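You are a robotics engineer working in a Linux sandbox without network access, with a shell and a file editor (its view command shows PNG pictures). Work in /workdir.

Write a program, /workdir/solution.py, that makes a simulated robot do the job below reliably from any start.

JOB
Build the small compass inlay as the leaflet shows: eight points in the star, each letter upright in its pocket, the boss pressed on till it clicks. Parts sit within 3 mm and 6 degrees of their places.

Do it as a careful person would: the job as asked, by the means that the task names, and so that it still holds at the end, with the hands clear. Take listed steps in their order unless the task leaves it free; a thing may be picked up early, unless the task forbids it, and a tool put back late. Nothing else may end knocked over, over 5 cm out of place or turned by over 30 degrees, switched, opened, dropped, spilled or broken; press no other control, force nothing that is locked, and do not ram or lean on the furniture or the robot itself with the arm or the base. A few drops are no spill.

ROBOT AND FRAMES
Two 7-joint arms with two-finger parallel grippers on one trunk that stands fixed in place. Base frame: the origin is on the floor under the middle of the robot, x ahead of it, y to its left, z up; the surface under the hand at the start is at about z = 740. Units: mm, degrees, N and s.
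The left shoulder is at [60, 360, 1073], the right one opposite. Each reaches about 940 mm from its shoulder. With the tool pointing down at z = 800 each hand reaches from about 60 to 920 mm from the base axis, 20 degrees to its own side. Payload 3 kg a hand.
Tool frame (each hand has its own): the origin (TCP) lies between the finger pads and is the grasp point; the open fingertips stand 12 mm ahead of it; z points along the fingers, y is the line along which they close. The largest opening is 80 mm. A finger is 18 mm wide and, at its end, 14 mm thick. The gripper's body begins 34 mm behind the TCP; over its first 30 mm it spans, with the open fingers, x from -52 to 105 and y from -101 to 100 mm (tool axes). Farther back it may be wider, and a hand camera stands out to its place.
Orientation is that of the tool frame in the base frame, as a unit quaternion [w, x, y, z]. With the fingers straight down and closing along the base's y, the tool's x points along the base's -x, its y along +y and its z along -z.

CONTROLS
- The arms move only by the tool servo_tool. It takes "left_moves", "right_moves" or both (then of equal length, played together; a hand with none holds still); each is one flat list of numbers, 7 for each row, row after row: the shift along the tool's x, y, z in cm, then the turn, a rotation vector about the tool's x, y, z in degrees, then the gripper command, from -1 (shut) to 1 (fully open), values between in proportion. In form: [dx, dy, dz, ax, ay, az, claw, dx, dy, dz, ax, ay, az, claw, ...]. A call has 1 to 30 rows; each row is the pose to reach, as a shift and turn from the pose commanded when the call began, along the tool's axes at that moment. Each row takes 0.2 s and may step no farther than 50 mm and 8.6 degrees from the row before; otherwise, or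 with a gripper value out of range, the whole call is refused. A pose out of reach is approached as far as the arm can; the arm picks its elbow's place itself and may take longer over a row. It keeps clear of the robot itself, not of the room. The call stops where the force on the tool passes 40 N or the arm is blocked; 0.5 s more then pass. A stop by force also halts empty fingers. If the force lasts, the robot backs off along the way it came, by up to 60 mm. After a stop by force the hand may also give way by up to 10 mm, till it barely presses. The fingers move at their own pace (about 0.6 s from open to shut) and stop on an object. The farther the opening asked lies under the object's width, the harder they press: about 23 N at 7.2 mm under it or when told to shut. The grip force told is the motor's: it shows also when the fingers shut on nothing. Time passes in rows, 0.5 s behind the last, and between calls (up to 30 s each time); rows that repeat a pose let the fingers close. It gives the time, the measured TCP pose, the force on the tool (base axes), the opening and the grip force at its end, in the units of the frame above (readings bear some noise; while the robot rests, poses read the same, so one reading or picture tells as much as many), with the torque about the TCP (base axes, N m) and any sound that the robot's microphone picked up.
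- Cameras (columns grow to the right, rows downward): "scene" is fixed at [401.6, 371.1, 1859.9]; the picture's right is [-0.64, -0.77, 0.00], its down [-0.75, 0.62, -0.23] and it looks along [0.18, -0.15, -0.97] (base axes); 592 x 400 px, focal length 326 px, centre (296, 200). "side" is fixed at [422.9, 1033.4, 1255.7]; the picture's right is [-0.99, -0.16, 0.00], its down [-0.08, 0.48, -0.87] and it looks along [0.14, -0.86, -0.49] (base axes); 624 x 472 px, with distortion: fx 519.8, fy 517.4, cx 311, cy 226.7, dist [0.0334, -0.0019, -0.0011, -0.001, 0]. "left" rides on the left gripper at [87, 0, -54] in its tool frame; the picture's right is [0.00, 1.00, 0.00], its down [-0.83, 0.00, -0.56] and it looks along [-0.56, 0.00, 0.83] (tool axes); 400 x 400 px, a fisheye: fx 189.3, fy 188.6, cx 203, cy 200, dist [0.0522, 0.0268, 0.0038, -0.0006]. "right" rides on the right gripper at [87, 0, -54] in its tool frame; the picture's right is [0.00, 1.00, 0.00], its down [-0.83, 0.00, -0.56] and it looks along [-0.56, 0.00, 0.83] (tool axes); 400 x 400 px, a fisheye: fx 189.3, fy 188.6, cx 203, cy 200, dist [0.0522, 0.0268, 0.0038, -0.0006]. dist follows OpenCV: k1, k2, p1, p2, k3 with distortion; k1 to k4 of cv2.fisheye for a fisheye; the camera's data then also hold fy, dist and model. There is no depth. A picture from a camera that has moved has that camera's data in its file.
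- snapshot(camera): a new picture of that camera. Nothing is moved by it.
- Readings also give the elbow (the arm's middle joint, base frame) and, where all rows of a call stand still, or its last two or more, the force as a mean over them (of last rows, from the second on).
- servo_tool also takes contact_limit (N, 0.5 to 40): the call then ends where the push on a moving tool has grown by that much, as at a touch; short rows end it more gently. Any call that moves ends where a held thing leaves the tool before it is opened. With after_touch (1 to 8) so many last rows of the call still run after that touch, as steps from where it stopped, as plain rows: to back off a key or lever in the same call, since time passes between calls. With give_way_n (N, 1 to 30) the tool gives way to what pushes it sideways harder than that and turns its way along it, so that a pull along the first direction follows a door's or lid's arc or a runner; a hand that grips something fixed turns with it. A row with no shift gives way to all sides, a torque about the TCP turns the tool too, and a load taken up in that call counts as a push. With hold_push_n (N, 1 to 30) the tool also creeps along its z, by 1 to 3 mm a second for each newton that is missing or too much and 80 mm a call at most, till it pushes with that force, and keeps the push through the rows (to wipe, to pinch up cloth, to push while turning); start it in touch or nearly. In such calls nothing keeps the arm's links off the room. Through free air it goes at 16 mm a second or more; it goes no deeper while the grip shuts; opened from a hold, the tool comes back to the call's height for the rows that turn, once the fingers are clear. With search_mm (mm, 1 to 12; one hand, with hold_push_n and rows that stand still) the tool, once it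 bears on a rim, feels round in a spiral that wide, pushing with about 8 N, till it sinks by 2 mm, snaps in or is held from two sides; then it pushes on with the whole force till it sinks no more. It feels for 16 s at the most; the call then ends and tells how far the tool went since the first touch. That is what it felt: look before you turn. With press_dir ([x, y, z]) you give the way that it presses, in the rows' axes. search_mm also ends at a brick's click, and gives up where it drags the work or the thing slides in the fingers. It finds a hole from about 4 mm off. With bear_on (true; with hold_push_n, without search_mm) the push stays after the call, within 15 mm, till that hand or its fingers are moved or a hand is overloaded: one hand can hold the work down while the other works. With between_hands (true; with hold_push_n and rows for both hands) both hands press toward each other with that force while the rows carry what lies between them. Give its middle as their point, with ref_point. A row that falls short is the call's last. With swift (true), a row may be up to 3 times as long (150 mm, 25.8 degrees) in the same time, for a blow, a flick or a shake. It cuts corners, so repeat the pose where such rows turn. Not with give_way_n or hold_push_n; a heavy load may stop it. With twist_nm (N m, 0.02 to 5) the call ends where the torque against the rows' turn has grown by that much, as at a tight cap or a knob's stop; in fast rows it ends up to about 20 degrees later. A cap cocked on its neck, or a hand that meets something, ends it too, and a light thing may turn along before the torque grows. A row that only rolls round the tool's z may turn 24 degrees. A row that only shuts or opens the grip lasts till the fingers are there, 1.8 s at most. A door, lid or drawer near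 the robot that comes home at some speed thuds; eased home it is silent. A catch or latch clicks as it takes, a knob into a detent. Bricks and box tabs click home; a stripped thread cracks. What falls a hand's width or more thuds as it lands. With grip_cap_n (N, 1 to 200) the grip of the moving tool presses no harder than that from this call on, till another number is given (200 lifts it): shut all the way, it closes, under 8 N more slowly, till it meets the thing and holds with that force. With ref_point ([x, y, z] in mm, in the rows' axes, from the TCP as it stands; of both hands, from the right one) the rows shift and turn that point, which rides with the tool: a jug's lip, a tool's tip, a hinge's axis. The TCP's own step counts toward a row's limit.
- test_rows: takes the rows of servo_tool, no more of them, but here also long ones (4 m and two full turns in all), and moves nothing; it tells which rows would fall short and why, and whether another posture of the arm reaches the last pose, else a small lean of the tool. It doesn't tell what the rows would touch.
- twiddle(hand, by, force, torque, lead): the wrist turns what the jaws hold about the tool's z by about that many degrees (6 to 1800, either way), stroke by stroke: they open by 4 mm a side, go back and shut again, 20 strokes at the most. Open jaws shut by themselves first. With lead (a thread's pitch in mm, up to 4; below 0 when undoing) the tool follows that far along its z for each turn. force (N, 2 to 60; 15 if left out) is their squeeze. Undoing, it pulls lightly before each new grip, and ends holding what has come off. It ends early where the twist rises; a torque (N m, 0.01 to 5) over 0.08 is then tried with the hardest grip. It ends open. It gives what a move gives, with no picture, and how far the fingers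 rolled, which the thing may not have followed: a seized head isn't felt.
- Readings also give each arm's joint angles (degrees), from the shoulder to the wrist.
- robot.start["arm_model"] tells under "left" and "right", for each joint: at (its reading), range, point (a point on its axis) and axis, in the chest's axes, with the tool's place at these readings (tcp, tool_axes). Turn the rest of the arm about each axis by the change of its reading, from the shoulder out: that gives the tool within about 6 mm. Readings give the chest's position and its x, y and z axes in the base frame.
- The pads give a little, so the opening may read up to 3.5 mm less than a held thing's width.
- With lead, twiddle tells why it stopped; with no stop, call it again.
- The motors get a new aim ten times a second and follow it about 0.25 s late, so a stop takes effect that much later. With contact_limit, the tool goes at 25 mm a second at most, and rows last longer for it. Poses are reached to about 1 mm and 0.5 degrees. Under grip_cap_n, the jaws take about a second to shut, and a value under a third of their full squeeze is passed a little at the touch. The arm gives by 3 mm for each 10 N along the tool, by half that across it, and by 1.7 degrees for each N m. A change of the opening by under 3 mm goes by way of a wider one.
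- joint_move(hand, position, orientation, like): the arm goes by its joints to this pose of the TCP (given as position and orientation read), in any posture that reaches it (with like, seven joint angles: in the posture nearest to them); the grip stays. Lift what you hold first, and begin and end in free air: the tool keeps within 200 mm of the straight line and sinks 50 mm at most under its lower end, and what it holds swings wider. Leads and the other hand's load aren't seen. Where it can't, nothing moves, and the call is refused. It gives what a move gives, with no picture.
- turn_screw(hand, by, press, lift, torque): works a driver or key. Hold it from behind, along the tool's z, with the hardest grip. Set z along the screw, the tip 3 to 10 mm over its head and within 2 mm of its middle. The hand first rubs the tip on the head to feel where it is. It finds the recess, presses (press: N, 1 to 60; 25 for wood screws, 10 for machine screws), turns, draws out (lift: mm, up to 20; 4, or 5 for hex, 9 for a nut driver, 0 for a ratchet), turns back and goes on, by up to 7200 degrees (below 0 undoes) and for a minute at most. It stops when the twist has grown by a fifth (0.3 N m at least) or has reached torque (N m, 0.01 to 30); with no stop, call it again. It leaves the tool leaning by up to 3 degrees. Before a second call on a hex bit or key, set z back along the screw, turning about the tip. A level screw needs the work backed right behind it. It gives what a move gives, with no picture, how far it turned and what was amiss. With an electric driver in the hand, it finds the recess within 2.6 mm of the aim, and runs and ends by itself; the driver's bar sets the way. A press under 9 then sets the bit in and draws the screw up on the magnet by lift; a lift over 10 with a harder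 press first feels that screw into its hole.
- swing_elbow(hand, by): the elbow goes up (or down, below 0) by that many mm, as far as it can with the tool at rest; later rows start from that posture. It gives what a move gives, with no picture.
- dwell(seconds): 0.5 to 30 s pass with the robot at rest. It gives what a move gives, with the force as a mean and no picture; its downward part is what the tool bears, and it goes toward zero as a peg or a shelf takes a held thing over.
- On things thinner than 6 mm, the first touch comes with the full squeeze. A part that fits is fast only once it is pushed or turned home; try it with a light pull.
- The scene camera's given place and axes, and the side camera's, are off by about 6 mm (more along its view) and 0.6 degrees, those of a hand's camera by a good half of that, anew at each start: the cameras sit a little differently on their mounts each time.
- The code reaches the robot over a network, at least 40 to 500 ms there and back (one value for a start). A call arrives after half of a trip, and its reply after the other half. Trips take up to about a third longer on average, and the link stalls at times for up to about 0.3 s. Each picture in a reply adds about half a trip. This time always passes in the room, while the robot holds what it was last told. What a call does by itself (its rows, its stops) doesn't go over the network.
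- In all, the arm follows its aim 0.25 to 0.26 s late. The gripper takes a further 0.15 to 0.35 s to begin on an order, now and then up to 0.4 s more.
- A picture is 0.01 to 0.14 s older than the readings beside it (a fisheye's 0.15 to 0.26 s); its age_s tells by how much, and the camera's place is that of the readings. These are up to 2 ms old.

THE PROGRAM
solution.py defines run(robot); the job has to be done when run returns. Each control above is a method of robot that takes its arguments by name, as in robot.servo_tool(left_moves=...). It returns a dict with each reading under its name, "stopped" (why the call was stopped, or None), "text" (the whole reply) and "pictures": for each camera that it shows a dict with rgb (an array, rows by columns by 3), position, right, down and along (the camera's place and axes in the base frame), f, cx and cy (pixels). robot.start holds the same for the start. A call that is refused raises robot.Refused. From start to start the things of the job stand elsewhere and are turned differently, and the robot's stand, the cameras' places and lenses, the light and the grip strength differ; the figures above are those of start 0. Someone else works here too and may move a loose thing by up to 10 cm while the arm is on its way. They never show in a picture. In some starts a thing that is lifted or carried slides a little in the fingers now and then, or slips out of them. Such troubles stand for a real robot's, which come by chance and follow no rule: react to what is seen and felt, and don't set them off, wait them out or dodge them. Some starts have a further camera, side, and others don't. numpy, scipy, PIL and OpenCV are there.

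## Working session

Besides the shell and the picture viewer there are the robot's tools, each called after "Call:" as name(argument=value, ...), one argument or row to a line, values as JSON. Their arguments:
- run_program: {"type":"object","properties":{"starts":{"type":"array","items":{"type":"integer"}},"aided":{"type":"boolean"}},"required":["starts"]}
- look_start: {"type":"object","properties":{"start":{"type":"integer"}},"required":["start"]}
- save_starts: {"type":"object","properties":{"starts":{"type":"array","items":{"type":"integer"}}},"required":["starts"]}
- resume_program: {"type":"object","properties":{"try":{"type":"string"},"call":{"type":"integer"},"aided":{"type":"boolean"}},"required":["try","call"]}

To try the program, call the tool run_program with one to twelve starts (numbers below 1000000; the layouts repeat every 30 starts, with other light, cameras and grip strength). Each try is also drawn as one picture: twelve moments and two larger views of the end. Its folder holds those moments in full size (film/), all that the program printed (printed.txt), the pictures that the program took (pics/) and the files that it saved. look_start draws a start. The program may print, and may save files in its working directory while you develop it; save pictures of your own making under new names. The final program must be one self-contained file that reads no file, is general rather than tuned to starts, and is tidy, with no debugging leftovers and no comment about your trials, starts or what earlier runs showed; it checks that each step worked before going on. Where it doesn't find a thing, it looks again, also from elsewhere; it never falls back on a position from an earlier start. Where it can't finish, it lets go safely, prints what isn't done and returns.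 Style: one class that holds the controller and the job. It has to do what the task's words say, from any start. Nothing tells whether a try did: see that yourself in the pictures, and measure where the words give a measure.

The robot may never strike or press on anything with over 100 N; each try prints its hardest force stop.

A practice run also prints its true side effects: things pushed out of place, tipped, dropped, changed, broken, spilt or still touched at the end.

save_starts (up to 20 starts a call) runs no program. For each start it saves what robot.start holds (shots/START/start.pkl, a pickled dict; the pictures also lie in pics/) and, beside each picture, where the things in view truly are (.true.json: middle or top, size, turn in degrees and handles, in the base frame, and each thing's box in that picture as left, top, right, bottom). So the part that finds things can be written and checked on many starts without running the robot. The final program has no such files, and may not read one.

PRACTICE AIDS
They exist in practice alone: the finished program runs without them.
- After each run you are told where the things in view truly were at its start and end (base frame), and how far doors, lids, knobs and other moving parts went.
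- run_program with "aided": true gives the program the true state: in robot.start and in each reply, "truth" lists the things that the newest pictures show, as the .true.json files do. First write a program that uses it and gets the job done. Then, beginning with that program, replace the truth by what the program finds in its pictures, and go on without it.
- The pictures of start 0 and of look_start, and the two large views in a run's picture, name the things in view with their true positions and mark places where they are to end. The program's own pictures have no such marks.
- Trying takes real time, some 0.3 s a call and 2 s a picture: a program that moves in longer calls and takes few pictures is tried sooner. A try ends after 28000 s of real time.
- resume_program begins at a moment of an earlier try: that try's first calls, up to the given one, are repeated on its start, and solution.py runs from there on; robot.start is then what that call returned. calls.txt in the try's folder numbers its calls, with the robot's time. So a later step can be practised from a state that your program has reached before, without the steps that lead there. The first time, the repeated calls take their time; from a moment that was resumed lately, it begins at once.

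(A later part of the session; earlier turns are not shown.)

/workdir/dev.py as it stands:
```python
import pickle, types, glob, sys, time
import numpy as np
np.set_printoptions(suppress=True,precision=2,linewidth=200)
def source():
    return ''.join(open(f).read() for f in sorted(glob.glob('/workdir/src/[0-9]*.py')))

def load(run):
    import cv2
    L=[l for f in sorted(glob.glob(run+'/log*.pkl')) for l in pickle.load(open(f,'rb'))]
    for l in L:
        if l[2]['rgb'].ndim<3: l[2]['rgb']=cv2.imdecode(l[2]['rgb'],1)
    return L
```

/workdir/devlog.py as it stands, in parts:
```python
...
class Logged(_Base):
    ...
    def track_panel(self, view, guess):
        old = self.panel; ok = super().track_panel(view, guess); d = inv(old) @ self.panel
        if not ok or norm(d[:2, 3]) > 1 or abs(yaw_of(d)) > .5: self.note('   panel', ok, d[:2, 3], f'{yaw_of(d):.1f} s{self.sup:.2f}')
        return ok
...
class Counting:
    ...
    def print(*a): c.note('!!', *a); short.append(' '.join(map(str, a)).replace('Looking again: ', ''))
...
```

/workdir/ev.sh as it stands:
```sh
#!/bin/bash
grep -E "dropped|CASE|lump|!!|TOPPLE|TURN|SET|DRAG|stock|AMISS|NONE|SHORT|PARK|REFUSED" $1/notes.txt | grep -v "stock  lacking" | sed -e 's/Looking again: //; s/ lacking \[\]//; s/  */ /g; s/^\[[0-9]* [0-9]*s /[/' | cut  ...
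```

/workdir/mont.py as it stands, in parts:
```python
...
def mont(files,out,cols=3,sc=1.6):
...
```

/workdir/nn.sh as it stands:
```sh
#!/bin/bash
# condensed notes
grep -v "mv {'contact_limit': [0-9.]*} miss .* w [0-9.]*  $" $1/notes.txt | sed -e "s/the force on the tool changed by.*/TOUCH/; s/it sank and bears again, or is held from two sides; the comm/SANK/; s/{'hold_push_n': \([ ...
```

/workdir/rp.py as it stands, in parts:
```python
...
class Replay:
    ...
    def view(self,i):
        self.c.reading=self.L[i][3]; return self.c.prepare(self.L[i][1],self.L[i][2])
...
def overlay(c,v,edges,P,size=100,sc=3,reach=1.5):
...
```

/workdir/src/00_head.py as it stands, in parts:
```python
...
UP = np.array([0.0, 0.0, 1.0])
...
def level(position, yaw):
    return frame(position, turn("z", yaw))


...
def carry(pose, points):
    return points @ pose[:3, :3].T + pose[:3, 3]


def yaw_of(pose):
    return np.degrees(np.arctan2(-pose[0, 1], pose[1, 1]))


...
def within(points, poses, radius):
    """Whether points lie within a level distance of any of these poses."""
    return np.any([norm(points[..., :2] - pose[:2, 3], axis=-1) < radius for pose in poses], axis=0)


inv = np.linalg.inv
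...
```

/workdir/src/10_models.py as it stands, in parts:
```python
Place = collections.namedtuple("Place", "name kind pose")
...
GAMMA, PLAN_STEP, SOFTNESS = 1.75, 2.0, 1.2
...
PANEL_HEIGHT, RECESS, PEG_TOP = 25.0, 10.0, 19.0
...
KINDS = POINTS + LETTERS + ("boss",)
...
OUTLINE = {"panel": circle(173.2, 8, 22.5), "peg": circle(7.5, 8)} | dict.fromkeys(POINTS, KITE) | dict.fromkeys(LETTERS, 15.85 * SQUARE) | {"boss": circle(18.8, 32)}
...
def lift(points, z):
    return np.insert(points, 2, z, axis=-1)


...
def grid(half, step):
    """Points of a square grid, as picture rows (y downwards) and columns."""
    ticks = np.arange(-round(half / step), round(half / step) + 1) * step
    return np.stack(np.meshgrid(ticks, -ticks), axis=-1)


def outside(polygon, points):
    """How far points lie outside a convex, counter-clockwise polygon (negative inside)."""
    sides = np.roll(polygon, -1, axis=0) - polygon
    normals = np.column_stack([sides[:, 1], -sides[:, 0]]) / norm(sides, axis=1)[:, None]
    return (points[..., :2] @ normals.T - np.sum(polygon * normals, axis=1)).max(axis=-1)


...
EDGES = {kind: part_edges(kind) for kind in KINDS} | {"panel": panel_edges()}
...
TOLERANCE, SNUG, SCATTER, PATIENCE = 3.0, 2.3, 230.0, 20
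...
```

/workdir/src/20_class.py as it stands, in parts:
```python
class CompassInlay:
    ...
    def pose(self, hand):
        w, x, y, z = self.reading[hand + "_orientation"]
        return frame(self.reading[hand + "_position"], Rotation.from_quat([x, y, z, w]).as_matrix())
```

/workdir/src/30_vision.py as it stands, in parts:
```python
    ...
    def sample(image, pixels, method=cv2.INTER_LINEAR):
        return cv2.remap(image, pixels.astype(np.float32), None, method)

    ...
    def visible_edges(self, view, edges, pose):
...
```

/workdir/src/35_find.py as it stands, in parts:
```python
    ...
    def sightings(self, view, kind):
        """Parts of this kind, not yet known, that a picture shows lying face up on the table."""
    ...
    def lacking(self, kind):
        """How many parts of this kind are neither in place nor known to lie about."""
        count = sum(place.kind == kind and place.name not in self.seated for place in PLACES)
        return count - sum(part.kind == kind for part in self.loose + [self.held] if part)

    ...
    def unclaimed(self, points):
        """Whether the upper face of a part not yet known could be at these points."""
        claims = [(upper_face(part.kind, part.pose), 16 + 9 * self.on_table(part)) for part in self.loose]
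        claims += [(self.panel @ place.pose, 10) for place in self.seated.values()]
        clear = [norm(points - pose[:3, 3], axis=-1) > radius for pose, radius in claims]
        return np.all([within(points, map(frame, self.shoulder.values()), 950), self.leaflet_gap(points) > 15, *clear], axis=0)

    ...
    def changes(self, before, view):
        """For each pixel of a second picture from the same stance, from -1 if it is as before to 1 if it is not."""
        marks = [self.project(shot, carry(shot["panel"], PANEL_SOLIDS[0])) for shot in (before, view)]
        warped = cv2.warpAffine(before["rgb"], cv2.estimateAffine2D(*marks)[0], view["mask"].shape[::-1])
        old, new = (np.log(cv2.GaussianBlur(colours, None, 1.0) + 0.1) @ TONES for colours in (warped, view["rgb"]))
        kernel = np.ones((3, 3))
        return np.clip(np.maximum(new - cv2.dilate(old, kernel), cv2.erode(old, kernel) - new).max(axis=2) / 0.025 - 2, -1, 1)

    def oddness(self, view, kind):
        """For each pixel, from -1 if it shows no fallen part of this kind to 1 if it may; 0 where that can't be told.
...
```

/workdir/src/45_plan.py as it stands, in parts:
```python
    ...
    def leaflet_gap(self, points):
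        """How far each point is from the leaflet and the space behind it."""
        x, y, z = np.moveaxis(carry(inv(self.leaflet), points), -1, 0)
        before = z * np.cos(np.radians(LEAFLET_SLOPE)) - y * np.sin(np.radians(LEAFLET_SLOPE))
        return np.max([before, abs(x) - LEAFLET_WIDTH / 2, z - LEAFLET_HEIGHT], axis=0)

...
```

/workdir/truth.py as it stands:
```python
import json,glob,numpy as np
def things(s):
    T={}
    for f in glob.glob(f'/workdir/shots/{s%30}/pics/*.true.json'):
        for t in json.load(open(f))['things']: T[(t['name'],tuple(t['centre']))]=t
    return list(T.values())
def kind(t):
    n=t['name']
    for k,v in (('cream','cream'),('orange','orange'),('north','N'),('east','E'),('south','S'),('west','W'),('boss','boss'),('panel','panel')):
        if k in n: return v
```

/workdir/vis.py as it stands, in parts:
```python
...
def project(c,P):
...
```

```bash
cd /workdir && ./ev.sh runs/028_start63 130 | grep -v "lump\|!! D" | awk '{k=$0; sub(/^\[p[0-9]*\] /,"",k); if (k!=p) print; p=k}' | head -150
```

```text
[p19] stock c(646,-159 0.05) o(752,-160 0.05) c(937,376 0.08) c(633,347 0.09) o(522,443 0.10) c(773,-264 0.10) N(859,-155 0.10) o(
[p21] dropped cream panel [655. 18. 818.2]
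[p27] CASE 0 ([21, 22, 25, 26], [11, 12]) [('cream c', [650.0, 24.0, 775.0], 0)]
[p27] stock c(945,122 0.40)
[p35] dropped cream panel [687.7 14. 818.3]
[p41] CASE 1 ([35, 36, 39, 40], [31, 32]) [('cream c', [710.0, 67.0, 771.0], 170), ('cream c', [649.0, 24.0, 775.0], 0)]
[p41] stock c(715,61 z760 t171 0.30)
[p42] SET DOWN [505.6 -41. 760. ]
[p48] CASE 2 ([42, 43, 46, 47], [31, 32]) [('cream c', [508.0, -36.0, 750.0], 180), ('cream c', [649.0, 24.0, 775.0], 0)]
[p48] stock c(508,-42 z740 t180 0.22)
[p49] TURN OVER
[p50] SET DOWN [505.6 -40.9 760. ]
[p56] CASE 3 ([50, 51, 54, 55], [31, 32]) [('cream c', [649.0, 24.0, 775.0], 0)]
[p56] stock c(505,-41 0.10)
[p62] DRAG [937. 376.5 760. ] [-100. 0. 0.] 4
[p64] CASE 4 ([62, 63], [60, 61]) [('cream c', [649.0, 24.0, 775.0], 0)]
[p64] stock c(837,378 0.10)
[p66] dropped cream edge [802.6 254.3 818.6]
[p72] CASE 5 ([66, 67, 70, 71], [60, 61]) [('cream c', [649.0, 24.0, 775.0], 0), ('cream c', [818.0, 313.0, 750.0], 180)]
[p72] stock c(811,315 z740 t180 0.40)
[p73] TURN OVER
[p74] SET DOWN [505.6 -40.7 760. ]
[p80] CASE 6 ([74, 75, 78, 79], [60, 61]) [('cream c', [649.0, 24.0, 775.0], 0)]
[p80] stock c(506,-41 0.11)
[p86] DRAG [945.4 121.5 760. ] [-70.7 70.7 0. ] 4
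[p86] !! a part lies out of reach.
[p90] DRAG [945.4 121.5 760. ] [-70.7 70.7 0. ] 4
[p90] !! a part lies out of reach.
[p94] DRAG [945.4 121.5 760. ] [-70.7 70.7 0. ] 4
[p94] !! a part lies out of reach.
[p98] DRAG [945.4 121.5 760. ] [-70.7 70.7 0. ] 4
[p98] !! a part lies out of reach.
[p102] DRAG [945.4 121.5 760. ] [-70.7 70.7 0. ] 4
[p102] !! a part lies out of reach.
[p106] !! Not in place: north point, north-east point, south-east point, south-west point, north-west point, letter N, letter E, l
[p106] !! GAVE UP north point
[p110] dropped orange edge [733.4 276.7 813.8]
[p116] CASE 7 ([110, 111, 114, 115], [106, 107]) [('cream c', [649.0, 24.0, 775.0], 0), ('orange ', [716.0, 306.0, 757.0], 90)]
[p116] stock o(710,315 z759 t90 0.24) lacking ['cream']
[p123] CASE 8 ([116, 117, 118, 121, 122], [106, 107]) [('cream c', [649.0, 24.0, 775.0], 0), ('orange ', [716.0, 306.0, 757.0], 90
[p123] TOPPLE orange [709.6 314.9 759.1] [ 0.9 -0.4 0. ]
[p123] DRAG [698.9 304.1 778.3] [-5.3 26.5 0. ] 4
[p129] CASE 9 ([123, 124, 127, 128], [106, 107]) [('cream c', [649.0, 24.0, 775.0], 0), ('orange ', [719.0, 308.0, 750.0], 180)]
[p129] stock o(712,306 z740 t180 0.32) lacking ['cream']
[p136] CASE 10 ([129, 130, 131, 134, 135], [106, 107]) [('cream c', [649.0, 24.0, 775.0], 0), ('orange ', [719.0, 308.0, 750.0], 1
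[p136] DRAG [712.2 305.9 760. ] [19.1 46.2 0. ] 4
[p142] CASE 11 ([136, 137, 140, 141], [106, 107]) [('cream c', [649.0, 24.0, 775.0], 0), ('orange ', [738.0, 354.0, 750.0], 180)]
[p142] stock o(731,352 z740 t180 0.44) lacking ['cream']
[p149] CASE 12 ([142, 143, 144, 147, 148], [106, 107]) [('cream c', [649.0, 24.0, 775.0], 0), ('orange ', [738.0, 354.0, 750.0], 1
[p155] CASE 13 ([149, 150, 153, 154], [106, 107]) [('cream c', [649.0, 24.0, 775.0], 0), ('orange ', [738.0, 354.0, 750.0], 180)]
[p155] stock o(731,351 0.30) lacking ['cream']
[p162] CASE 14 ([155, 156, 157, 160, 161], [106, 107]) [('cream c', [649.0, 24.0, 775.0], 0), ('orange ', [738.0, 354.0, 750.0], 1
[p165] !! the hand met something on its way down.
[p166] SET DOWN [469.1 187.8 760. ]
[p172] CASE 15 ([166, 167, 170, 171], [106, 107]) [('cream c', [649.0, 24.0, 775.0], 0), ('orange ', [475.0, 187.0, 750.0], 180)]
[p172] stock o(470,187 z740 t180 0.36) lacking ['cream']
[p179] CASE 16 ([172, 173, 174, 177, 178], [106, 107]) [('cream c', [649.0, 24.0, 775.0], 0), ('orange ', [475.0, 187.0, 750.0], 1
[p180] TURN OVER
[p181] SET DOWN [505.8 -40.8 760. ]
[p187] CASE 17 ([181, 182, 185, 186], [106, 107]) [('cream c', [649.0, 24.0, 775.0], 0)]
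[p187] stock o(506,-41 0.07) lacking ['cream']
[p194] CASE 18 ([187, 188, 189, 192, 193], [106, 107]) [('cream c', [649.0, 24.0, 775.0], 0)]
[p197] !! the hand met something on its way down.
[p198] SET DOWN [505.5 -40.7 760. ]
[p204] CASE 19 ([198, 199, 202, 203], [106, 107]) [('cream c', [649.0, 24.0, 775.0], 0)]
[p204] stock o(506,-41 0.20) lacking ['cream']
[p211] CASE 20 ([204, 205, 206, 209, 210], [106, 107]) [('cream c', [649.0, 24.0, 775.0], 0)]
[p214] !! the hand met something on its way down.
[p215] SET DOWN [469.4 187.6 760. ]
[p221] CASE 21 ([215, 216, 219, 220], [106, 107]) [('cream c', [649.0, 24.0, 775.0], 0)]
[p221] stock o(470,187 0.16) lacking ['cream']
[p228] CASE 22 ([221, 222, 223, 226, 227], [106, 107]) [('cream c', [649.0, 24.0, 775.0], 0)]
[p228] !! Not in place: north-east point, south-east point, south-west point, north-west point, letter N, letter E, letter S, lett
[p228] !! GAVE UP south-east point
[p238] dropped orange panel [655.2 182. 814.1]
[p244] CASE 23 ([238, 239, 242, 243], [228, 229]) [('cream c', [649.0, 24.0, 775.0], 0), ('orange ', [654.0, 186.0, 775.0], 0)]
[p251] CASE 24 ([244, 245, 246, 249, 250], [228, 229]) [('cream c', [649.0, 24.0, 775.0], 0), ('orange ', [654.0, 186.0, 775.0], 0
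[p254] !! the hand met something on its way down.
[p255] SET DOWN [505.7 -40.9 760. ]
[p261] CASE 25 ([255, 256, 259, 260], [228, 229]) [('cream c', [649.0, 24.0, 775.0], 0), ('orange ', [654.0, 186.0, 775.0], 0)]
[p261] stock o(506,-42 0.06) lacking ['cream']
[p268] CASE 26 ([261, 262, 263, 266, 267], [228, 229]) [('cream c', [649.0, 24.0, 775.0], 0), ('orange ', [654.0, 186.0, 775.0], 0
[p271] !! the hand met something on its way down.
[p272] SET DOWN [469.3 187.7 760. ]
[p278] CASE 27 ([272, 273, 276, 277], [228, 229]) [('cream c', [649.0, 24.0, 775.0], 0), ('orange ', [654.0, 186.0, 775.0], 0)]
[p278] stock o(469,186 0.09) lacking ['cream']
[p285] CASE 28 ([278, 279, 280, 283, 284], [228, 229]) [('cream c', [649.0, 24.0, 775.0], 0), ('orange ', [654.0, 186.0, 775.0], 0
[p288] !! the hand met something on its way down.
[p289] SET DOWN [469.4 30.6 760. ]
[p295] CASE 29 ([289, 290, 293, 294], [228, 229]) [('cream c', [649.0, 24.0, 775.0], 0), ('orange ', [654.0, 186.0, 775.0], 0)]
[p295] stock o(470,31 0.10) lacking ['cream']
[p302] CASE 30 ([295, 296, 297, 300, 301], [228, 229]) [('cream c', [649.0, 24.0, 775.0], 0), ('orange ', [654.0, 186.0, 775.0], 0
[p308] meas north-east point [-0. 2.5 -1. ] [-0. -0. -0.] 0.09 AMISS
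[p308] DRAG [750.7 71.4 774. ] [-1.8 1.7 0. ] 6
[p312] dropped orange edge [645.3 -47.1 812.8]
[p318] CASE 31 ([312, 313, 316, 317], [228, 229]) [('cream c', [649.0, 24.0, 775.0], 0), ('orange ', [642.0, -40.0, 775.0], 0), ('
[p318] stock o(645,-46 z785 t0 0.21) lacking ['cream']
[p323] meas north-east point [ 0.9 -2.4 0. ] [-0. -0. 0.2] 0.27 AMISS
[p323] DRAG [746.9 74.1 775. ] [ 2.3 -1. -0. ] 6
[p327] CASE 32 ([318, 319, 320, 325, 326], [228, 229]) [('cream c', [649.0, 24.0, 775.0], 0), ('orange ', [642.0, -40.0, 775.0], 0
[p328] SET DOWN [505.6 -41.1 760. ]
[p334] CASE 33 ([328, 329, 332, 333], [228, 229]) [('cream c', [649.0, 24.0, 775.0], 0), ('orange ', [654.0, 186.0, 775.0], 0)]
[p334] stock o(658,182 z785 t0 0.23) lacking ['cream']
[p341] CASE 34 ([334, 335, 336, 339, 340], [228, 229]) [('cream c', [649.0, 24.0, 775.0], 0), ('orange ', [654.0, 186.0, 775.0], 0
[p342] SET DOWN [505.7 258.6 760. ]
[p348] CASE 35 ([342, 343, 346, 347], [228, 229]) [('cream c', [649.0, 24.0, 775.0], 0)]
[p348] stock o(506,258 0.15) lacking ['cream']
[p355] CASE 36 ([348, 349, 350, 353, 354], [228, 229]) [('cream c', [649.0, 24.0, 775.0], 0)]
[p363] dropped E edge [680.6 269.5 819.3]
[p369] CASE 37 ([363, 364, 367, 368], [228, 229]) [('cream c', [649.0, 24.0, 775.0], 0), ('east le', [696.0, 306.0, 750.0], 180)]
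[p369] stock E(696,305 z740 t180 0.29) lacking ['cream']
[p376] CASE 38 ([369, 370, 371, 374, 375], [228, 229]) [('cream c', [649.0, 24.0, 775.0], 0), ('east le', [696.0, 306.0, 750.0], 1
[p377] TURN OVER
[p378] SET DOWN [532.8 -20.9 760. ]
[p384] CASE 39 ([378, 379, 382, 383], [228, 229]) [('cream c', [649.0, 24.0, 775.0], 0), ('east le', [549.0, -5.0, 756.0], 90)]
[p384] stock E(391,-113 z802 t145 0.08) lacking ['cream']
[p391] CASE 40 ([384, 385, 386, 389, 390], [228, 229]) [('cream c', [649.0, 24.0, 775.0], 0), ('east le', [549.0, -5.0, 756.0], 90
[p392] !! the E part is not where it was seen.
[p394] CASE 41 ([392, 393], [228, 229]) [('cream c', [649.0, 24.0, 775.0], 0), ('east le', [549.0, -5.0, 756.0], 90)]
[p394] stock E(550,-6 z752 t146 0.39) lacking ['cream']
[p397] CASE 42 ([394, 395, 396], [228, 229]) [('cream c', [649.0, 24.0, 775.0], 0), ('east le', [549.0, -5.0, 756.0], 90)]
[p398] SET DOWN [532.6 -20.3 760. ]
[p404] CASE 43 ([398, 399, 402, 403], [228, 229]) [('cream c', [649.0, 24.0, 775.0], 0)]
[p404] stock E(560,-14 0.20) lacking ['cream']
[p411] CASE 44 ([404, 405, 406, 409, 410], [228, 229]) [('cream c', [649.0, 24.0, 775.0], 0)]
[p419] dropped E panel [638.8 -17.9 818.1]
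[p425] CASE 45 ([419, 420, 423, 424], [228, 229]) [('cream c', [649.0, 24.0, 775.0], 0), ('east le', [640.0, -18.0, 775.0], 0)]
[p425] stock E(639,-18 z785 t0 0.18) lacking ['cream']
[p432] CASE 46 ([425, 426, 427, 430, 431], [228, 229]) [('cream c', [649.0, 24.0, 775.0], 0), ('east le', [640.0, -18.0, 775.0], 0
[p433] !! a finger met something beside the E part.
[p439] CASE 47 ([433, 434, 437, 438], [228, 229]) [('cream c', [650.0, 24.0, 775.0], 0), ('east le', [640.0, -18.0, 775.0], 0)]
[p439] stock E(639,-18 z785 t0 0.19) lacking ['cream']
[p446] CASE 48 ([439, 440, 441, 444, 445], [228, 229]) [('cream c', [650.0, 24.0, 775.0], 0), ('east le', [640.0, -18.0, 775.0], 0
[p447] SET DOWN [581.6 -69.7 760. ]
[p453] CASE 49 ([447, 448, 451, 452], [228, 229]) [('cream c', [650.0, 24.0, 775.0], 0)]
[p453] stock E(582,-70 0.12) lacking ['cream']
[p460] CASE 50 ([453, 454, 455, 458, 459], [228, 229]) [('cream c', [650.0, 24.0, 775.0], 0)]
[p468] dropped W edge [599.1 -15.1 814.5]
[p474] CASE 51 ([468, 469, 472, 473], [228, 229]) [('cream c', [650.0, 24.0, 775.0], 0)]
[p474] stock W(542,-73 0.17) lacking ['cream']
[p481] CASE 52 ([474, 475, 476, 479, 480], [228, 229]) [('cream c', [650.0, 24.0, 775.0], 0)]
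[p482] !! a finger met something beside the W part.
[p488] CASE 53 ([482, 483, 486, 487], [228, 229]) [('cream c', [650.0, 24.0, 775.0], 0)]
[p488] stock W(542,-73 0.14) lacking ['cream']
[p495] CASE 54 ([488, 489, 490, 493, 494], [228, 229]) [('cream c', [650.0, 24.0, 775.0], 0)]
[p496] !! a finger met something beside the W part.
[p502] CASE 55 ([496, 497, 500, 501], [228, 229]) [('cream c', [650.0, 24.0, 775.0], 0)]
[p502] stock W(324,-132 z758 t124 0.45) lacking ['cream']
[p509] CASE 56 ([502, 503, 504, 507, 508], [228, 229]) [('cream c', [650.0, 24.0, 775.0], 0)]
[p509] TOPPLE W [ 323.7 -132.3 758.4] [-0. 0.8 -0.6]
```

```bash
cd /workdir && cat rp.py; ls -t t*.py | head -4; cat $(ls -t t*.py | head -1); grep -A8 "CASE 0 \|CASE 13 \|CASE 39 " runs/028_start63/notes.txt | grep "lump\|CASE\|stock" | cut -c1-140;  grep -A8 "CASE 6 \|CASE 7 " runs/028_start65/notes.txt | grep "lump\|CASE\|stock" | cut -c1-140; du -sh runs/028*; ls runs/028_start63
```

```text
from dev import *
exec(source())
from truth import kind
import copy
class Replay:
    def __init__(self,run):
        self.L=load(f'runs/{run}'); s=int(run.split('start')[1])%30
        self.c=CompassInlay(types.SimpleNamespace(start=pickle.load(open(f'shots/{s}/start.pkl','rb'))))
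    def at(self,i):
        st=copy.deepcopy(self.L[i][5]); st['seated']={k:Place(*v) for k,v in st['seated'].items()}
        if st['held']: st['held'].grip=Grip(*st['held'].grip)
        self.c.__dict__.update(st); return self.c
    def view(self,i):
        self.c.reading=self.L[i][3]; return self.c.prepare(self.L[i][1],self.L[i][2])
    def tags(self,t): return [i for i,l in enumerate(self.L) if l[0].endswith(t)]
def overlay(c,v,edges,P,size=100,sc=3,reach=1.5):
    sh=c.visible_edges(v,edges,P); px,n,stg=c.find_edges(v,sh,P,reach); pr=c.project(v,carry(P,sh['point']))
    m=np.round((pr.min(0)+pr.max(0))/2-size/2).astype(int).clip(0,400-size)
    im=cv2.resize(np.clip(v['rgb'][m[1]:m[1]+size,m[0]:m[0]+size,::-1]*110*(0.6+.4*v['mask'][m[1]:m[1]+size,m[0]:m[0]+size,None]),0,255).astype(np.uint8),None,fx=sc,fy=sc,interpolation=cv2.INTER_CUBIC)
    for p,q,s in zip(pr,px,stg):
        a=np.round((p-m+.5)*sc-.5).astype(int); b=np.round((q-m+.5)*sc-.5).astype(int)
        cv2.line(im,tuple(map(int,a)),tuple(map(int,b)),(0,255,0) if s>.1 else (0,255,255) if s>.03 else (255,0,255),1); im[a[1]%len(im),a[0]%len(im)]=255
    return im
t17.py
t40.py
t39.py
t37.py
from an import *
from truth import things
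class Dry(CompassInlay):
    def pick(self,part,g):
        self.hand=g.hand; self.forget(part); self.held=SimpleNamespace(kind=part.kind); self.g=g; self.s1=self.strain(g.hand,part.pose@grip_pose(*g[1:]))
    def tell(self,tag,P):
        g=self.g; s2=self.strain(g.hand,P@grip_pose(*g[1:]))
        if g.lean or tag or self.s1>1.5 or s2>1.5 or g.depth<6.4: self.out.append(f"{tag}{self.held.kind[0]} L{g.lean} d{g.depth:.0f} {self.s1:.1f}/{s2:.1f}")
    def insert(self,p): self.tell('',self.panel@p.pose); self.held=None
    def set_down(self,r): self.tell('RELAY ',r); self.loose.append(SimpleNamespace(kind=self.held.kind,pose=r)); self.held=None
    def inspect(self,p): return []
    def search(self,w): pass
    def draw_clear(self,part): self.part=part; super().draw_clear(part); self.loose.append(part)
    def drag(self,spot,way,force,without=None):
        w=self.grips('boss',level(spot[:3,3],self.bearing(self.hand_for(spot),spot)),12,without); k=min(w,key=lambda k:w[k][0]) if w else None
        self.out.append(f'DRAG {without and without.kind} {k} {w and round(w[k][0],1)}')
        if without: without.pose=shifted(without.pose,way)
        else: self.panel=shifted(self.panel,way)
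    def adopt(self,*a): pass
    def overlook(self,*a): pass
    def take_stock(self,*a): pass
    def find_panel(self): pass
def world(s):
    st=pickle.load(open(f'shots/{s}/start.pkl','rb')); c=Dry(types.SimpleNamespace(start=st)); c.out=[]
    T=things(s); c.panel=truepose([t for t in T if kind(t)=='panel'][0]); c.leaflet=c.spot_leaflet([c.prepare(k,q) for k,q in st['pictures'].items() if k!='side'])[1]
    c.loose=[SimpleNamespace(kind=kind(t),pose=truepose(t)) for t in T if kind(t) in KINDS]
    return c
if __name__=='__main__':
  for s in map(int,sys.argv[1:]):
    c=world(s); t0=time.time()
    for n in range(22):
        if not c.open_step(): break
        try: c.advance(c.open_step())
        except RuntimeError as e: c.out.append('FAIL '+str(e)); break
    print(s,round(time.time()-t0),len(c.seated),', '.join(c.out),flush=True)
[74 186s p27] CASE 0 ([21, 22, 25, 26], [11, 12]) [('cream c', [650.0, 24.0, 775.0], 0)]
[74 186s p27] stock c(945,122 0.40) lacking []
[493 1386s p155] CASE 13 ([149, 150, 153, 154], [106, 107]) [('cream c', [649.0, 24.0, 775.0], 0), ('orange ', [738.0, 354.0, 750.0], 180)]
[493 1386s p155]    lump cream 832 [728.3 355.7 744.1] t91 s0.63 d0.65
[493 1386s p155]    lump orange 712 [727.1 358.7 741.4] t94 s0.59 d0.72
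[493 1386s p155] stock o(731,351 0.30) lacking ['cream']
[507 1446s p162] CASE 14 ([155, 156, 157, 160, 161], [106, 107]) [('cream c', [649.0, 24.0, 775.0], 0), ('orange ', [738.0, 354.0, 750.0], 1
[507 1446s p162] stock  lacking ['cream']
[1174 3650s p384] CASE 39 ([378, 379, 382, 383], [228, 229]) [('cream c', [649.0, 24.0, 775.0], 0), ('east le', [549.0, -5.0, 756.0], 90)]
[1174 3650s p384]    lump cream 704 [301.2 195.8 749.6] t158 s0.66 d0.60
[1174 3650s p384]    lump cream 3772 [735.7 111.9 785.9] t0 s0.40 d3.51
[1174 3650s p384]    lump cream 1076 [666.6 152.6 775.9] t0 s0.45 d2.41
[1174 3650s p384]    lump cream 916 [682.9 142.3 775.9] t0 s0.45 d2.38
[1174 3650s p384]    lump cream 800 [537.7  -8.3 757.3] t90 s0.35 d2.14
[1174 3650s p384]    lump cream 2544 [506.1 -45.9 750.9] t0 s0.84 d0.83
[1174 3650s p384]    lump cream 2016 [ 354.2 -124.5  787.6] t40 s0.88 d1.30
[1174 3650s p384]    lump E 704 [298.5 198.1 752.3] t58 s0.57 d7.90
[328 780s p90] CASE 6 ([84, 85, 88, 89], [80, 81]) [('cream c', [710.0, 182.0, 775.0], 0)]
[328 780s p90]    lump cream 1124 [720.8 198.  750.9] t0 s0.25 d3.22
[328 780s p90]    lump cream 308 [746.  177.3 749.1] t180 s0.30 d2.23
[328 780s p90]    lump cream 1912 [716.5 177.8 775.9] t0 s0.58 d2.59
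[342 846s p97] CASE 7 ([90, 91, 92, 95, 96], [80, 81]) [('cream c', [710.0, 182.0, 775.0], 0)]
[342 846s p97]    lump cream 1208 [716.7 199.2 760.9] t90 s0.27 d2.28
[342 846s p97]    lump cream 1892 [716.4 178.1 775.9] t0 s0.53 d3.71
216M	runs/028_start63
102M	runs/028_start65
calls.txt
cases.pkl
film
film.png
log0.pkl
log1.pkl
log2.pkl
log3.pkl
log4.pkl
notes.txt
pics
printed.txt
solution.py
```

```bash
cd /workdir && cat t39.py | head -40; cat > cs.py <<'E'
from rp import *
class Cases(Replay):
    def __init__(self,run):
        super().__init__(run); self.cases=pickle.load(open(f'runs/{run}/cases.pkl','rb'))
    def case(self,k):
        idx,alb,near,st=self.cases[k]; c=self.c
        st=copy.deepcopy(st); st['seated']={k:Place(*v) for k,v in st['seated'].items()}; c.__dict__.update(st); panel=c.panel
        def tv(i):
            v=self.view(i); c.track_panel(v,panel); c.panel=panel; return v
        olds=[tv(i) for i in alb]; views=[]
        for i in idx:
            v=tv(i)
            if self.L[i][0].endswith('revisit'): v=dict(v,change=c.changes(olds.pop(0),v))
            views.append(v)
        return c,views,near
def show(c,views,kind,f='v/a.png',poses=()):
    from mont import mont
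    ims=[]
    for v in views:
        im=np.clip(v['rgb'][...,::-1]*110,0,255).astype(np.uint8).copy()
        for P in poses:
            for p in c.project(v,carry(P,c.visible_edges(v,EDGES[kind],P)['point'])): im[int(np.clip(p[1],0,399)),int(np.clip(p[0],0,399))]=(0,255,0)
        ims.append(im[20:320,30:370].copy())
    for v in views: ims.append(cv2.cvtColor(((c.oddness(v,kind)+1)*127).astype(np.uint8),cv2.COLOR_GRAY2BGR)[20:320,30:370].copy())
    mont(ims,f,len(views),0.9)
E
cat > t41.py <<'E'
from cs import *
R=Cases(sys.argv[1]); c,views,near=R.case(int(sys.argv[2])); print([l[0] for l in [R.L[i] for i in R.cases[int(sys.argv[2])][0]]], near[:3,3])
show(c,views,sys.argv[3])
E
python t41.py 028_start63 0 cream
```

```text
from rp import *
ims=[]
for run,ii,k in (('016_start72',(81,82,83),'S'),('018_start69',(20,21,22),'cream')):
    R=Replay(run); c=R.at(ii[0]); views=[R.view(i) for i in ii]; m=len(c.loose); c.lacking=lambda kk:int(kk==k)
    c.find_tumbled(views,views[0]['tool']); p=c.loose[-1]; print(p.pose[:3,3],p.doubt,p.support, [(t['name'],t['centre']) for t in R.L[ii[0]][4] or [] if norm(np.array(t['centre'][:2])-p.pose[:2,3])<60], outside(OUTLINE['panel'],carry(inv(c.panel),p.pose[:3,3])))
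    ims.append(np.hstack([overlay(c,v,EDGES[k],p.pose,90,3) if len(c.visible_edges(v,EDGES[k],p.pose)) else np.zeros((270,270,3),np.uint8) for v in views]))
cv2.imwrite('v/a.png',np.vstack(ims))
['recover/search', 'recover/search', 'recover/search/revisit', 'recover/search/revisit'] [654.97  18.2  820.13]
```

View /workdir/v/a.png

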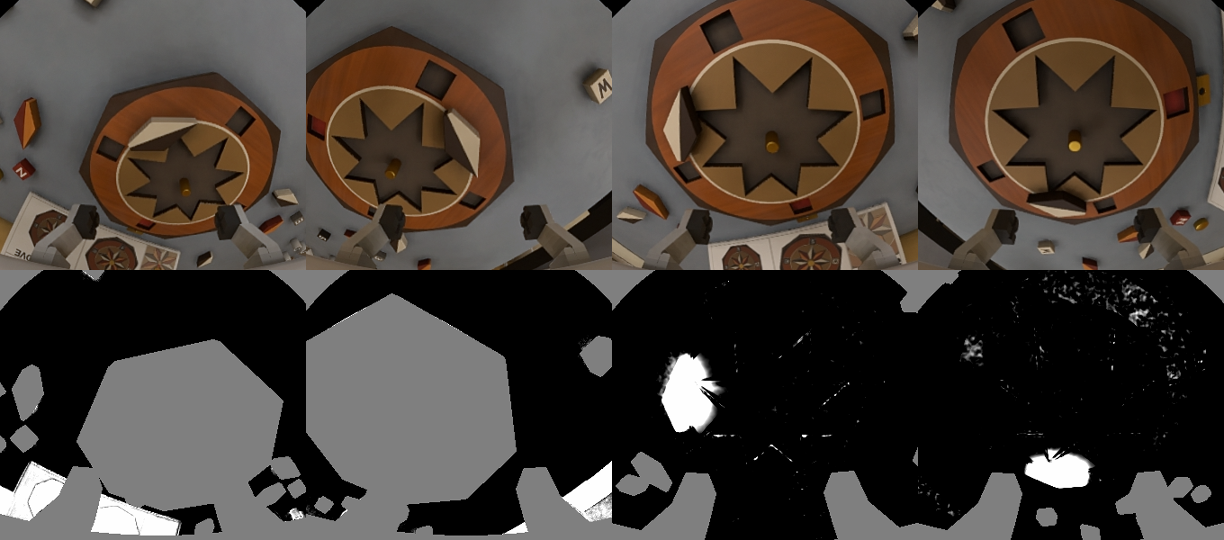

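```bash
cd /workdir && cat > t42.py <<'E'
from cs import *
R=Cases(sys.argv[1]); self,views,near=R.case(int(sys.argv[2])); kind=sys.argv[3]; c=self
points = carry(level([*near[:2, 3], self.table + 12], 0), lift(grid(SCATTER, PLAN_STEP), 0))
points[outside(OUTLINE["panel"], carry(inv(self.panel), points)) < 0] += PANEL_HEIGHT * UP
allowed = self.unclaimed(points) & (self.leaflet_gap(points) > 25) & within(points, [self.panel] + self.landings, SCATTER)
views = [dict(view, odd=self.oddness(view, kind)) for view in views]
votes = np.array([self.sample(view["odd"], self.project(view, points)) for view in views])
odd = allowed & (votes.sum(axis=0) > 0.6 * np.maximum(abs(votes).sum(axis=0), 1))
count, labels = cv2.connectedComponents(cv2.morphologyEx(odd.astype(np.uint8), cv2.MORPH_OPEN, np.ones((5, 5))))
for l in range(1,count): print((labels==l).sum()*4, points[labels==l].mean(0))
print([(k,c.lacking(k)) for k in KINDS], [(p.kind,p.pose[:2,3].round()) for p in c.loose])
cv2.imwrite('v/a.png',np.hstack([(v+1)*127 for v in votes]+[allowed*255,odd*255]))
E
python t42.py 028_start63 0 cream; grep -n "CASE 0 " -A3 -B8 runs/028_start63/notes.txt | cut -c1-330
```

```text
4536 [655.65  25.62 777.  ]
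[('cream', 1), ('orange', 0), ('N', 0), ('E', 0), ('S', 0), ('W', 0), ('boss', 0)] [('orange', array([ 752., -160.])), ('cream', array([937., 376.])), ('cream', array([633., 347.])), ('orange', array([522., 443.])), ('cream', array([ 773., -264.])), ('N', array([ 859., -155.])), ('orange', array([ 610., -288.])), ('orange', array([719., 415.])), ('W', array([ 545., -139.])), ('S', array([835., 505.])), ('boss', array([ 926., -231.])), ('E', array([656., 482.]))]
4-[28 59s p11] cal right [711.7 108.8 765. ] -88.60 misfit 0.25 [-0.4  0.8 -5.3] [-0.3 -0.1 -0.3] table 740.00
5-[48 100s p19] stock c(646,-159 0.05) o(752,-160 0.05) c(937,376 0.08) c(633,347 0.09) o(522,443 0.10) c(773,-264 0.10) N(859,-155 0.10) o(610,-288 0.11) o(719,415 0.14) W(545,-139 0.14) S(835,505 0.15) b(926,-231 0.21) E(656,482 0.21) lacking []
6-[48 100s p19] PICK cream [ 645.7 -158.9  760. ] ('right', 67.5, 0) 10.5
7-[51 135s p20]     mv {'contact_limit': 4.0} miss [-1.   0.6 -1. ] F [-0.3, 0.2, 1.1] w 51.7  
8-[53 139s p20]     mv {'contact_limit': 4.0} miss [-0.1  0.3  0.4] F [0.4, -0.2, 0.2] w 51.7  
9-[56 142s p21]    got [ 0.1  0.2 -0. ] [ 0.  -0.1  0.2] s0.87 38.0
10-[57 147s p21] dropped cream panel [655.   18.  818.2]
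11-[58 149s p21] !! Looking again: D.
12:[74 186s p27] CASE 0 ([21, 22, 25, 26], [11, 12]) [('cream c', [650.0, 24.0, 775.0], 0)]
13-[74 186s p27] stock c(945,122 0.40) lacking []
14-[74 186s p27] PICK cream [632.9 347.1 760. ] ('left', 247.5, 0) 10.5
15-[77 197s p28]     mv {'contact_limit': 4.0} miss [ 0.7 -0.8  0.5] F [0.3, -0.4, -0.1] w 51.4  [ WARN:0@2.635] global loadsave.cpp:1063 imwrite_ Unsupported depth image for selected encoder is fallbacked to CV_8U.
```

```bash
cd /workdir && cat > t43.py <<'E'
from cs import *
R=Cases('028_start63'); c,views,near=R.case(0); print(c.leaflet[:3,3],yaw_of(c.leaflet), c.leaflet_gap(np.array([[945,122,760.]])))
ims=[]
for v in views:
    for p in c.sightings(v,'cream'):
        print(p.pose[:3,3],p.doubt,p.support,v['tool'][:3,3]); ims.append(overlay(c,v,EDGES['cream'],p.pose,100,3))
cv2.imwrite('v/a.png',np.hstack(ims))
R=Cases('028_start65'); c,views,near=R.case(6); show(c,views,'cream','v/b.png')
E
python t43.py
```

```text
[950.  70. 740.] -89.99999999999999 [15.8]
[945.72 120.25 760.  ] 0.5212767857126892 0.582940333802253 [654.98  18.16 909.86]
[911.07 118.65 760.  ] 0.5972504314572156 0.6995896998255908 [654.98  18.16 909.86]
[910.4  102.18 760.  ] 0.6475234098296176 0.6784300141472805 [654.98  18.16 909.86]
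[ 960.25 -156.38  760.  ] 0.4108150731118625 0.6417200808135564 [708.82 106.23 889.98]
[944.34 114.79 760.  ] 0.4421252829123692 0.6623159053634449 [708.82 106.23 889.98]
[ 965.71 -160.17  760.  ] 0.47875819858163593 0.5811141492798925 [708.82 106.23 889.98]
[939.52 -83.4  760.  ] 0.5385624267791042 0.6325350604321233 [708.82 106.23 889.98]
[ 985.69 -173.48  760.  ] 0.5929148032974738 0.5667817309785348 [708.82 106.23 889.98]
[945.39  67.11 760.  ] 0.5189496732840491 0.5785324044933366 [711.33 109.34 889.98]
[945.41 121.54 760.  ] 0.40036182224758265 0.651695682406348 [711.33 109.34 889.98]
[936.16 -79.54 760.  ] 0.6240869705596882 0.5709554160913509 [711.33 109.34 889.98]
```

View /workdir/v/a.png

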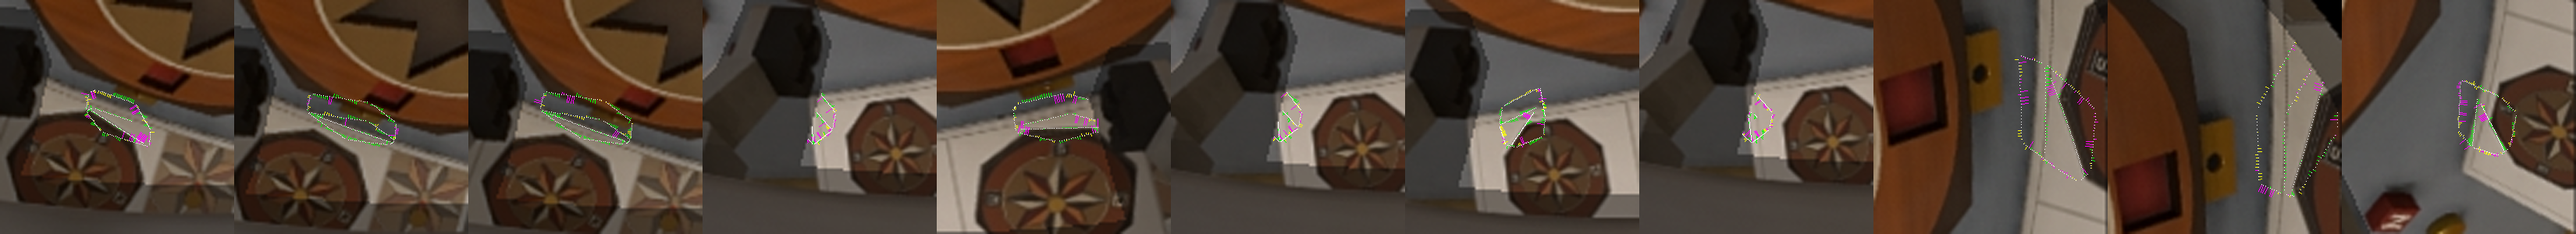

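View /workdir/v/b.png

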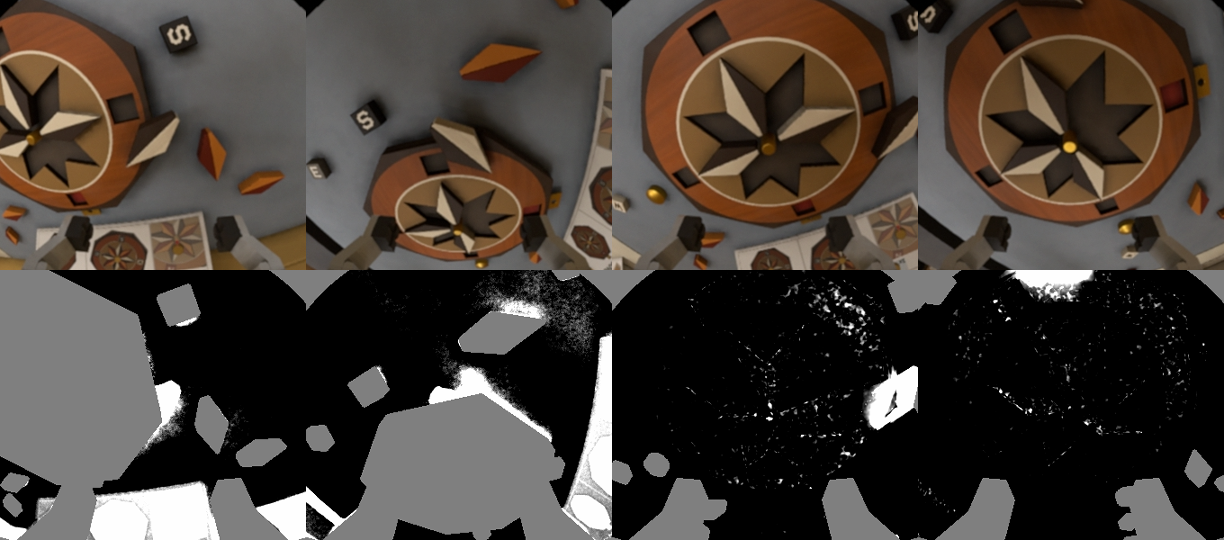

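```bash
cd /workdir && cat > t43.py <<'E'
from cs import *
R=Cases('028_start63'); c,views,near=R.case(13); show(c,views,'orange','v/a.png')
c,views,near=R.case(39); show(c,views,'E','v/b.png')
cv2.imwrite('v/a.png',np.vstack([cv2.imread('v/a.png'),cv2.imread('v/b.png')]))
E
python t43.py; ./nn.sh runs/028_start63 | grep -B14 "CASE 39" | cut -c1-120; grep -A22 "CASE 39" runs/028_start63/notes.txt | grep "lump E" | cut -c1-100
```

```text
[1132 3518s p376] lump cream 1052 [668. 149.8 774.1] t180 s0.46 d1.94
[1132 3518s p376] lump cream 944 [680.6 137.7 765.7] t1 s0.63 d1.14
[1132 3518s p376] stock lacking ['cream']
[1132 3518s p376] PICK E [696.2 305.4 740. ] ('left', 0, 0) 8.5
[1141 3564s p377] got [ -0.6 0. -28.6] [ 0.2 179.9 -0.1] s0.85 31.3
[1141 3564s p377] TURN OVER
[1155 3603s p378] SET DOWN [532.8 -20.9 760. ]
[1158 3616s p378] mv lim3.0 miss [ 0.5 -0.5 26.2] w 31.6 TOUCH
[1170 3639s p382] meas east point [ 0.3 1.1 -0.4] [-0. -0. -0.] 0.04 
[1170 3639s p382] meas south point [-0.3 1.3 -1.4] [ 0. -0. 0.2] 0.12 
[1170 3639s p382] meas west point [ 0.1 -1.6 -0.6] [ 0. -0. 0.1] 0.10 
[1170 3639s p382] meas north-east point [-0.2 1.5 -0.8] [-0. -0. -0.2] 0.12 
[1170 3639s p382] meas south-west point [-0.6 -0.3 -0.6] [-0. -0. -0.4] 0.26 
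[1170 3639s p382] meas north-west point [-0.9 0.2 -0.2] [0. 0. 0.1] 0.16 
[1174 3650s p384] CASE 39 ([378, 379, 382, 383], [228, 229]) [('cream c', [649.0, 24.0, 775.0], 0), ('east le', [549.0, 
[1174 3650s p384]    lump E 704 [298.5 198.1 752.3] t58 s0.57 d7.90
[1174 3650s p384]    lump E 3772 [740.4 120.2 773.9] t180 s0.35 d2.14
[1174 3650s p384]    lump E 1076 [669.4 155.  773.9] t180 s0.38 d2.08
[1174 3650s p384]    lump E 916 [688.5 135.8 773.9] t180 s0.41 d2.03
[1174 3650s p384]    lump E 800 [549.1  -5.  755.8] t90 s0.85 d0.27
[1174 3650s p384]    lump E 2544 [505.9 -38.9 748.9] t180 s0.33 d2.17
[1174 3650s p384]    lump E 2016 [ 385.6 -113.3  809. ] t145 s0.95 d0.08
```

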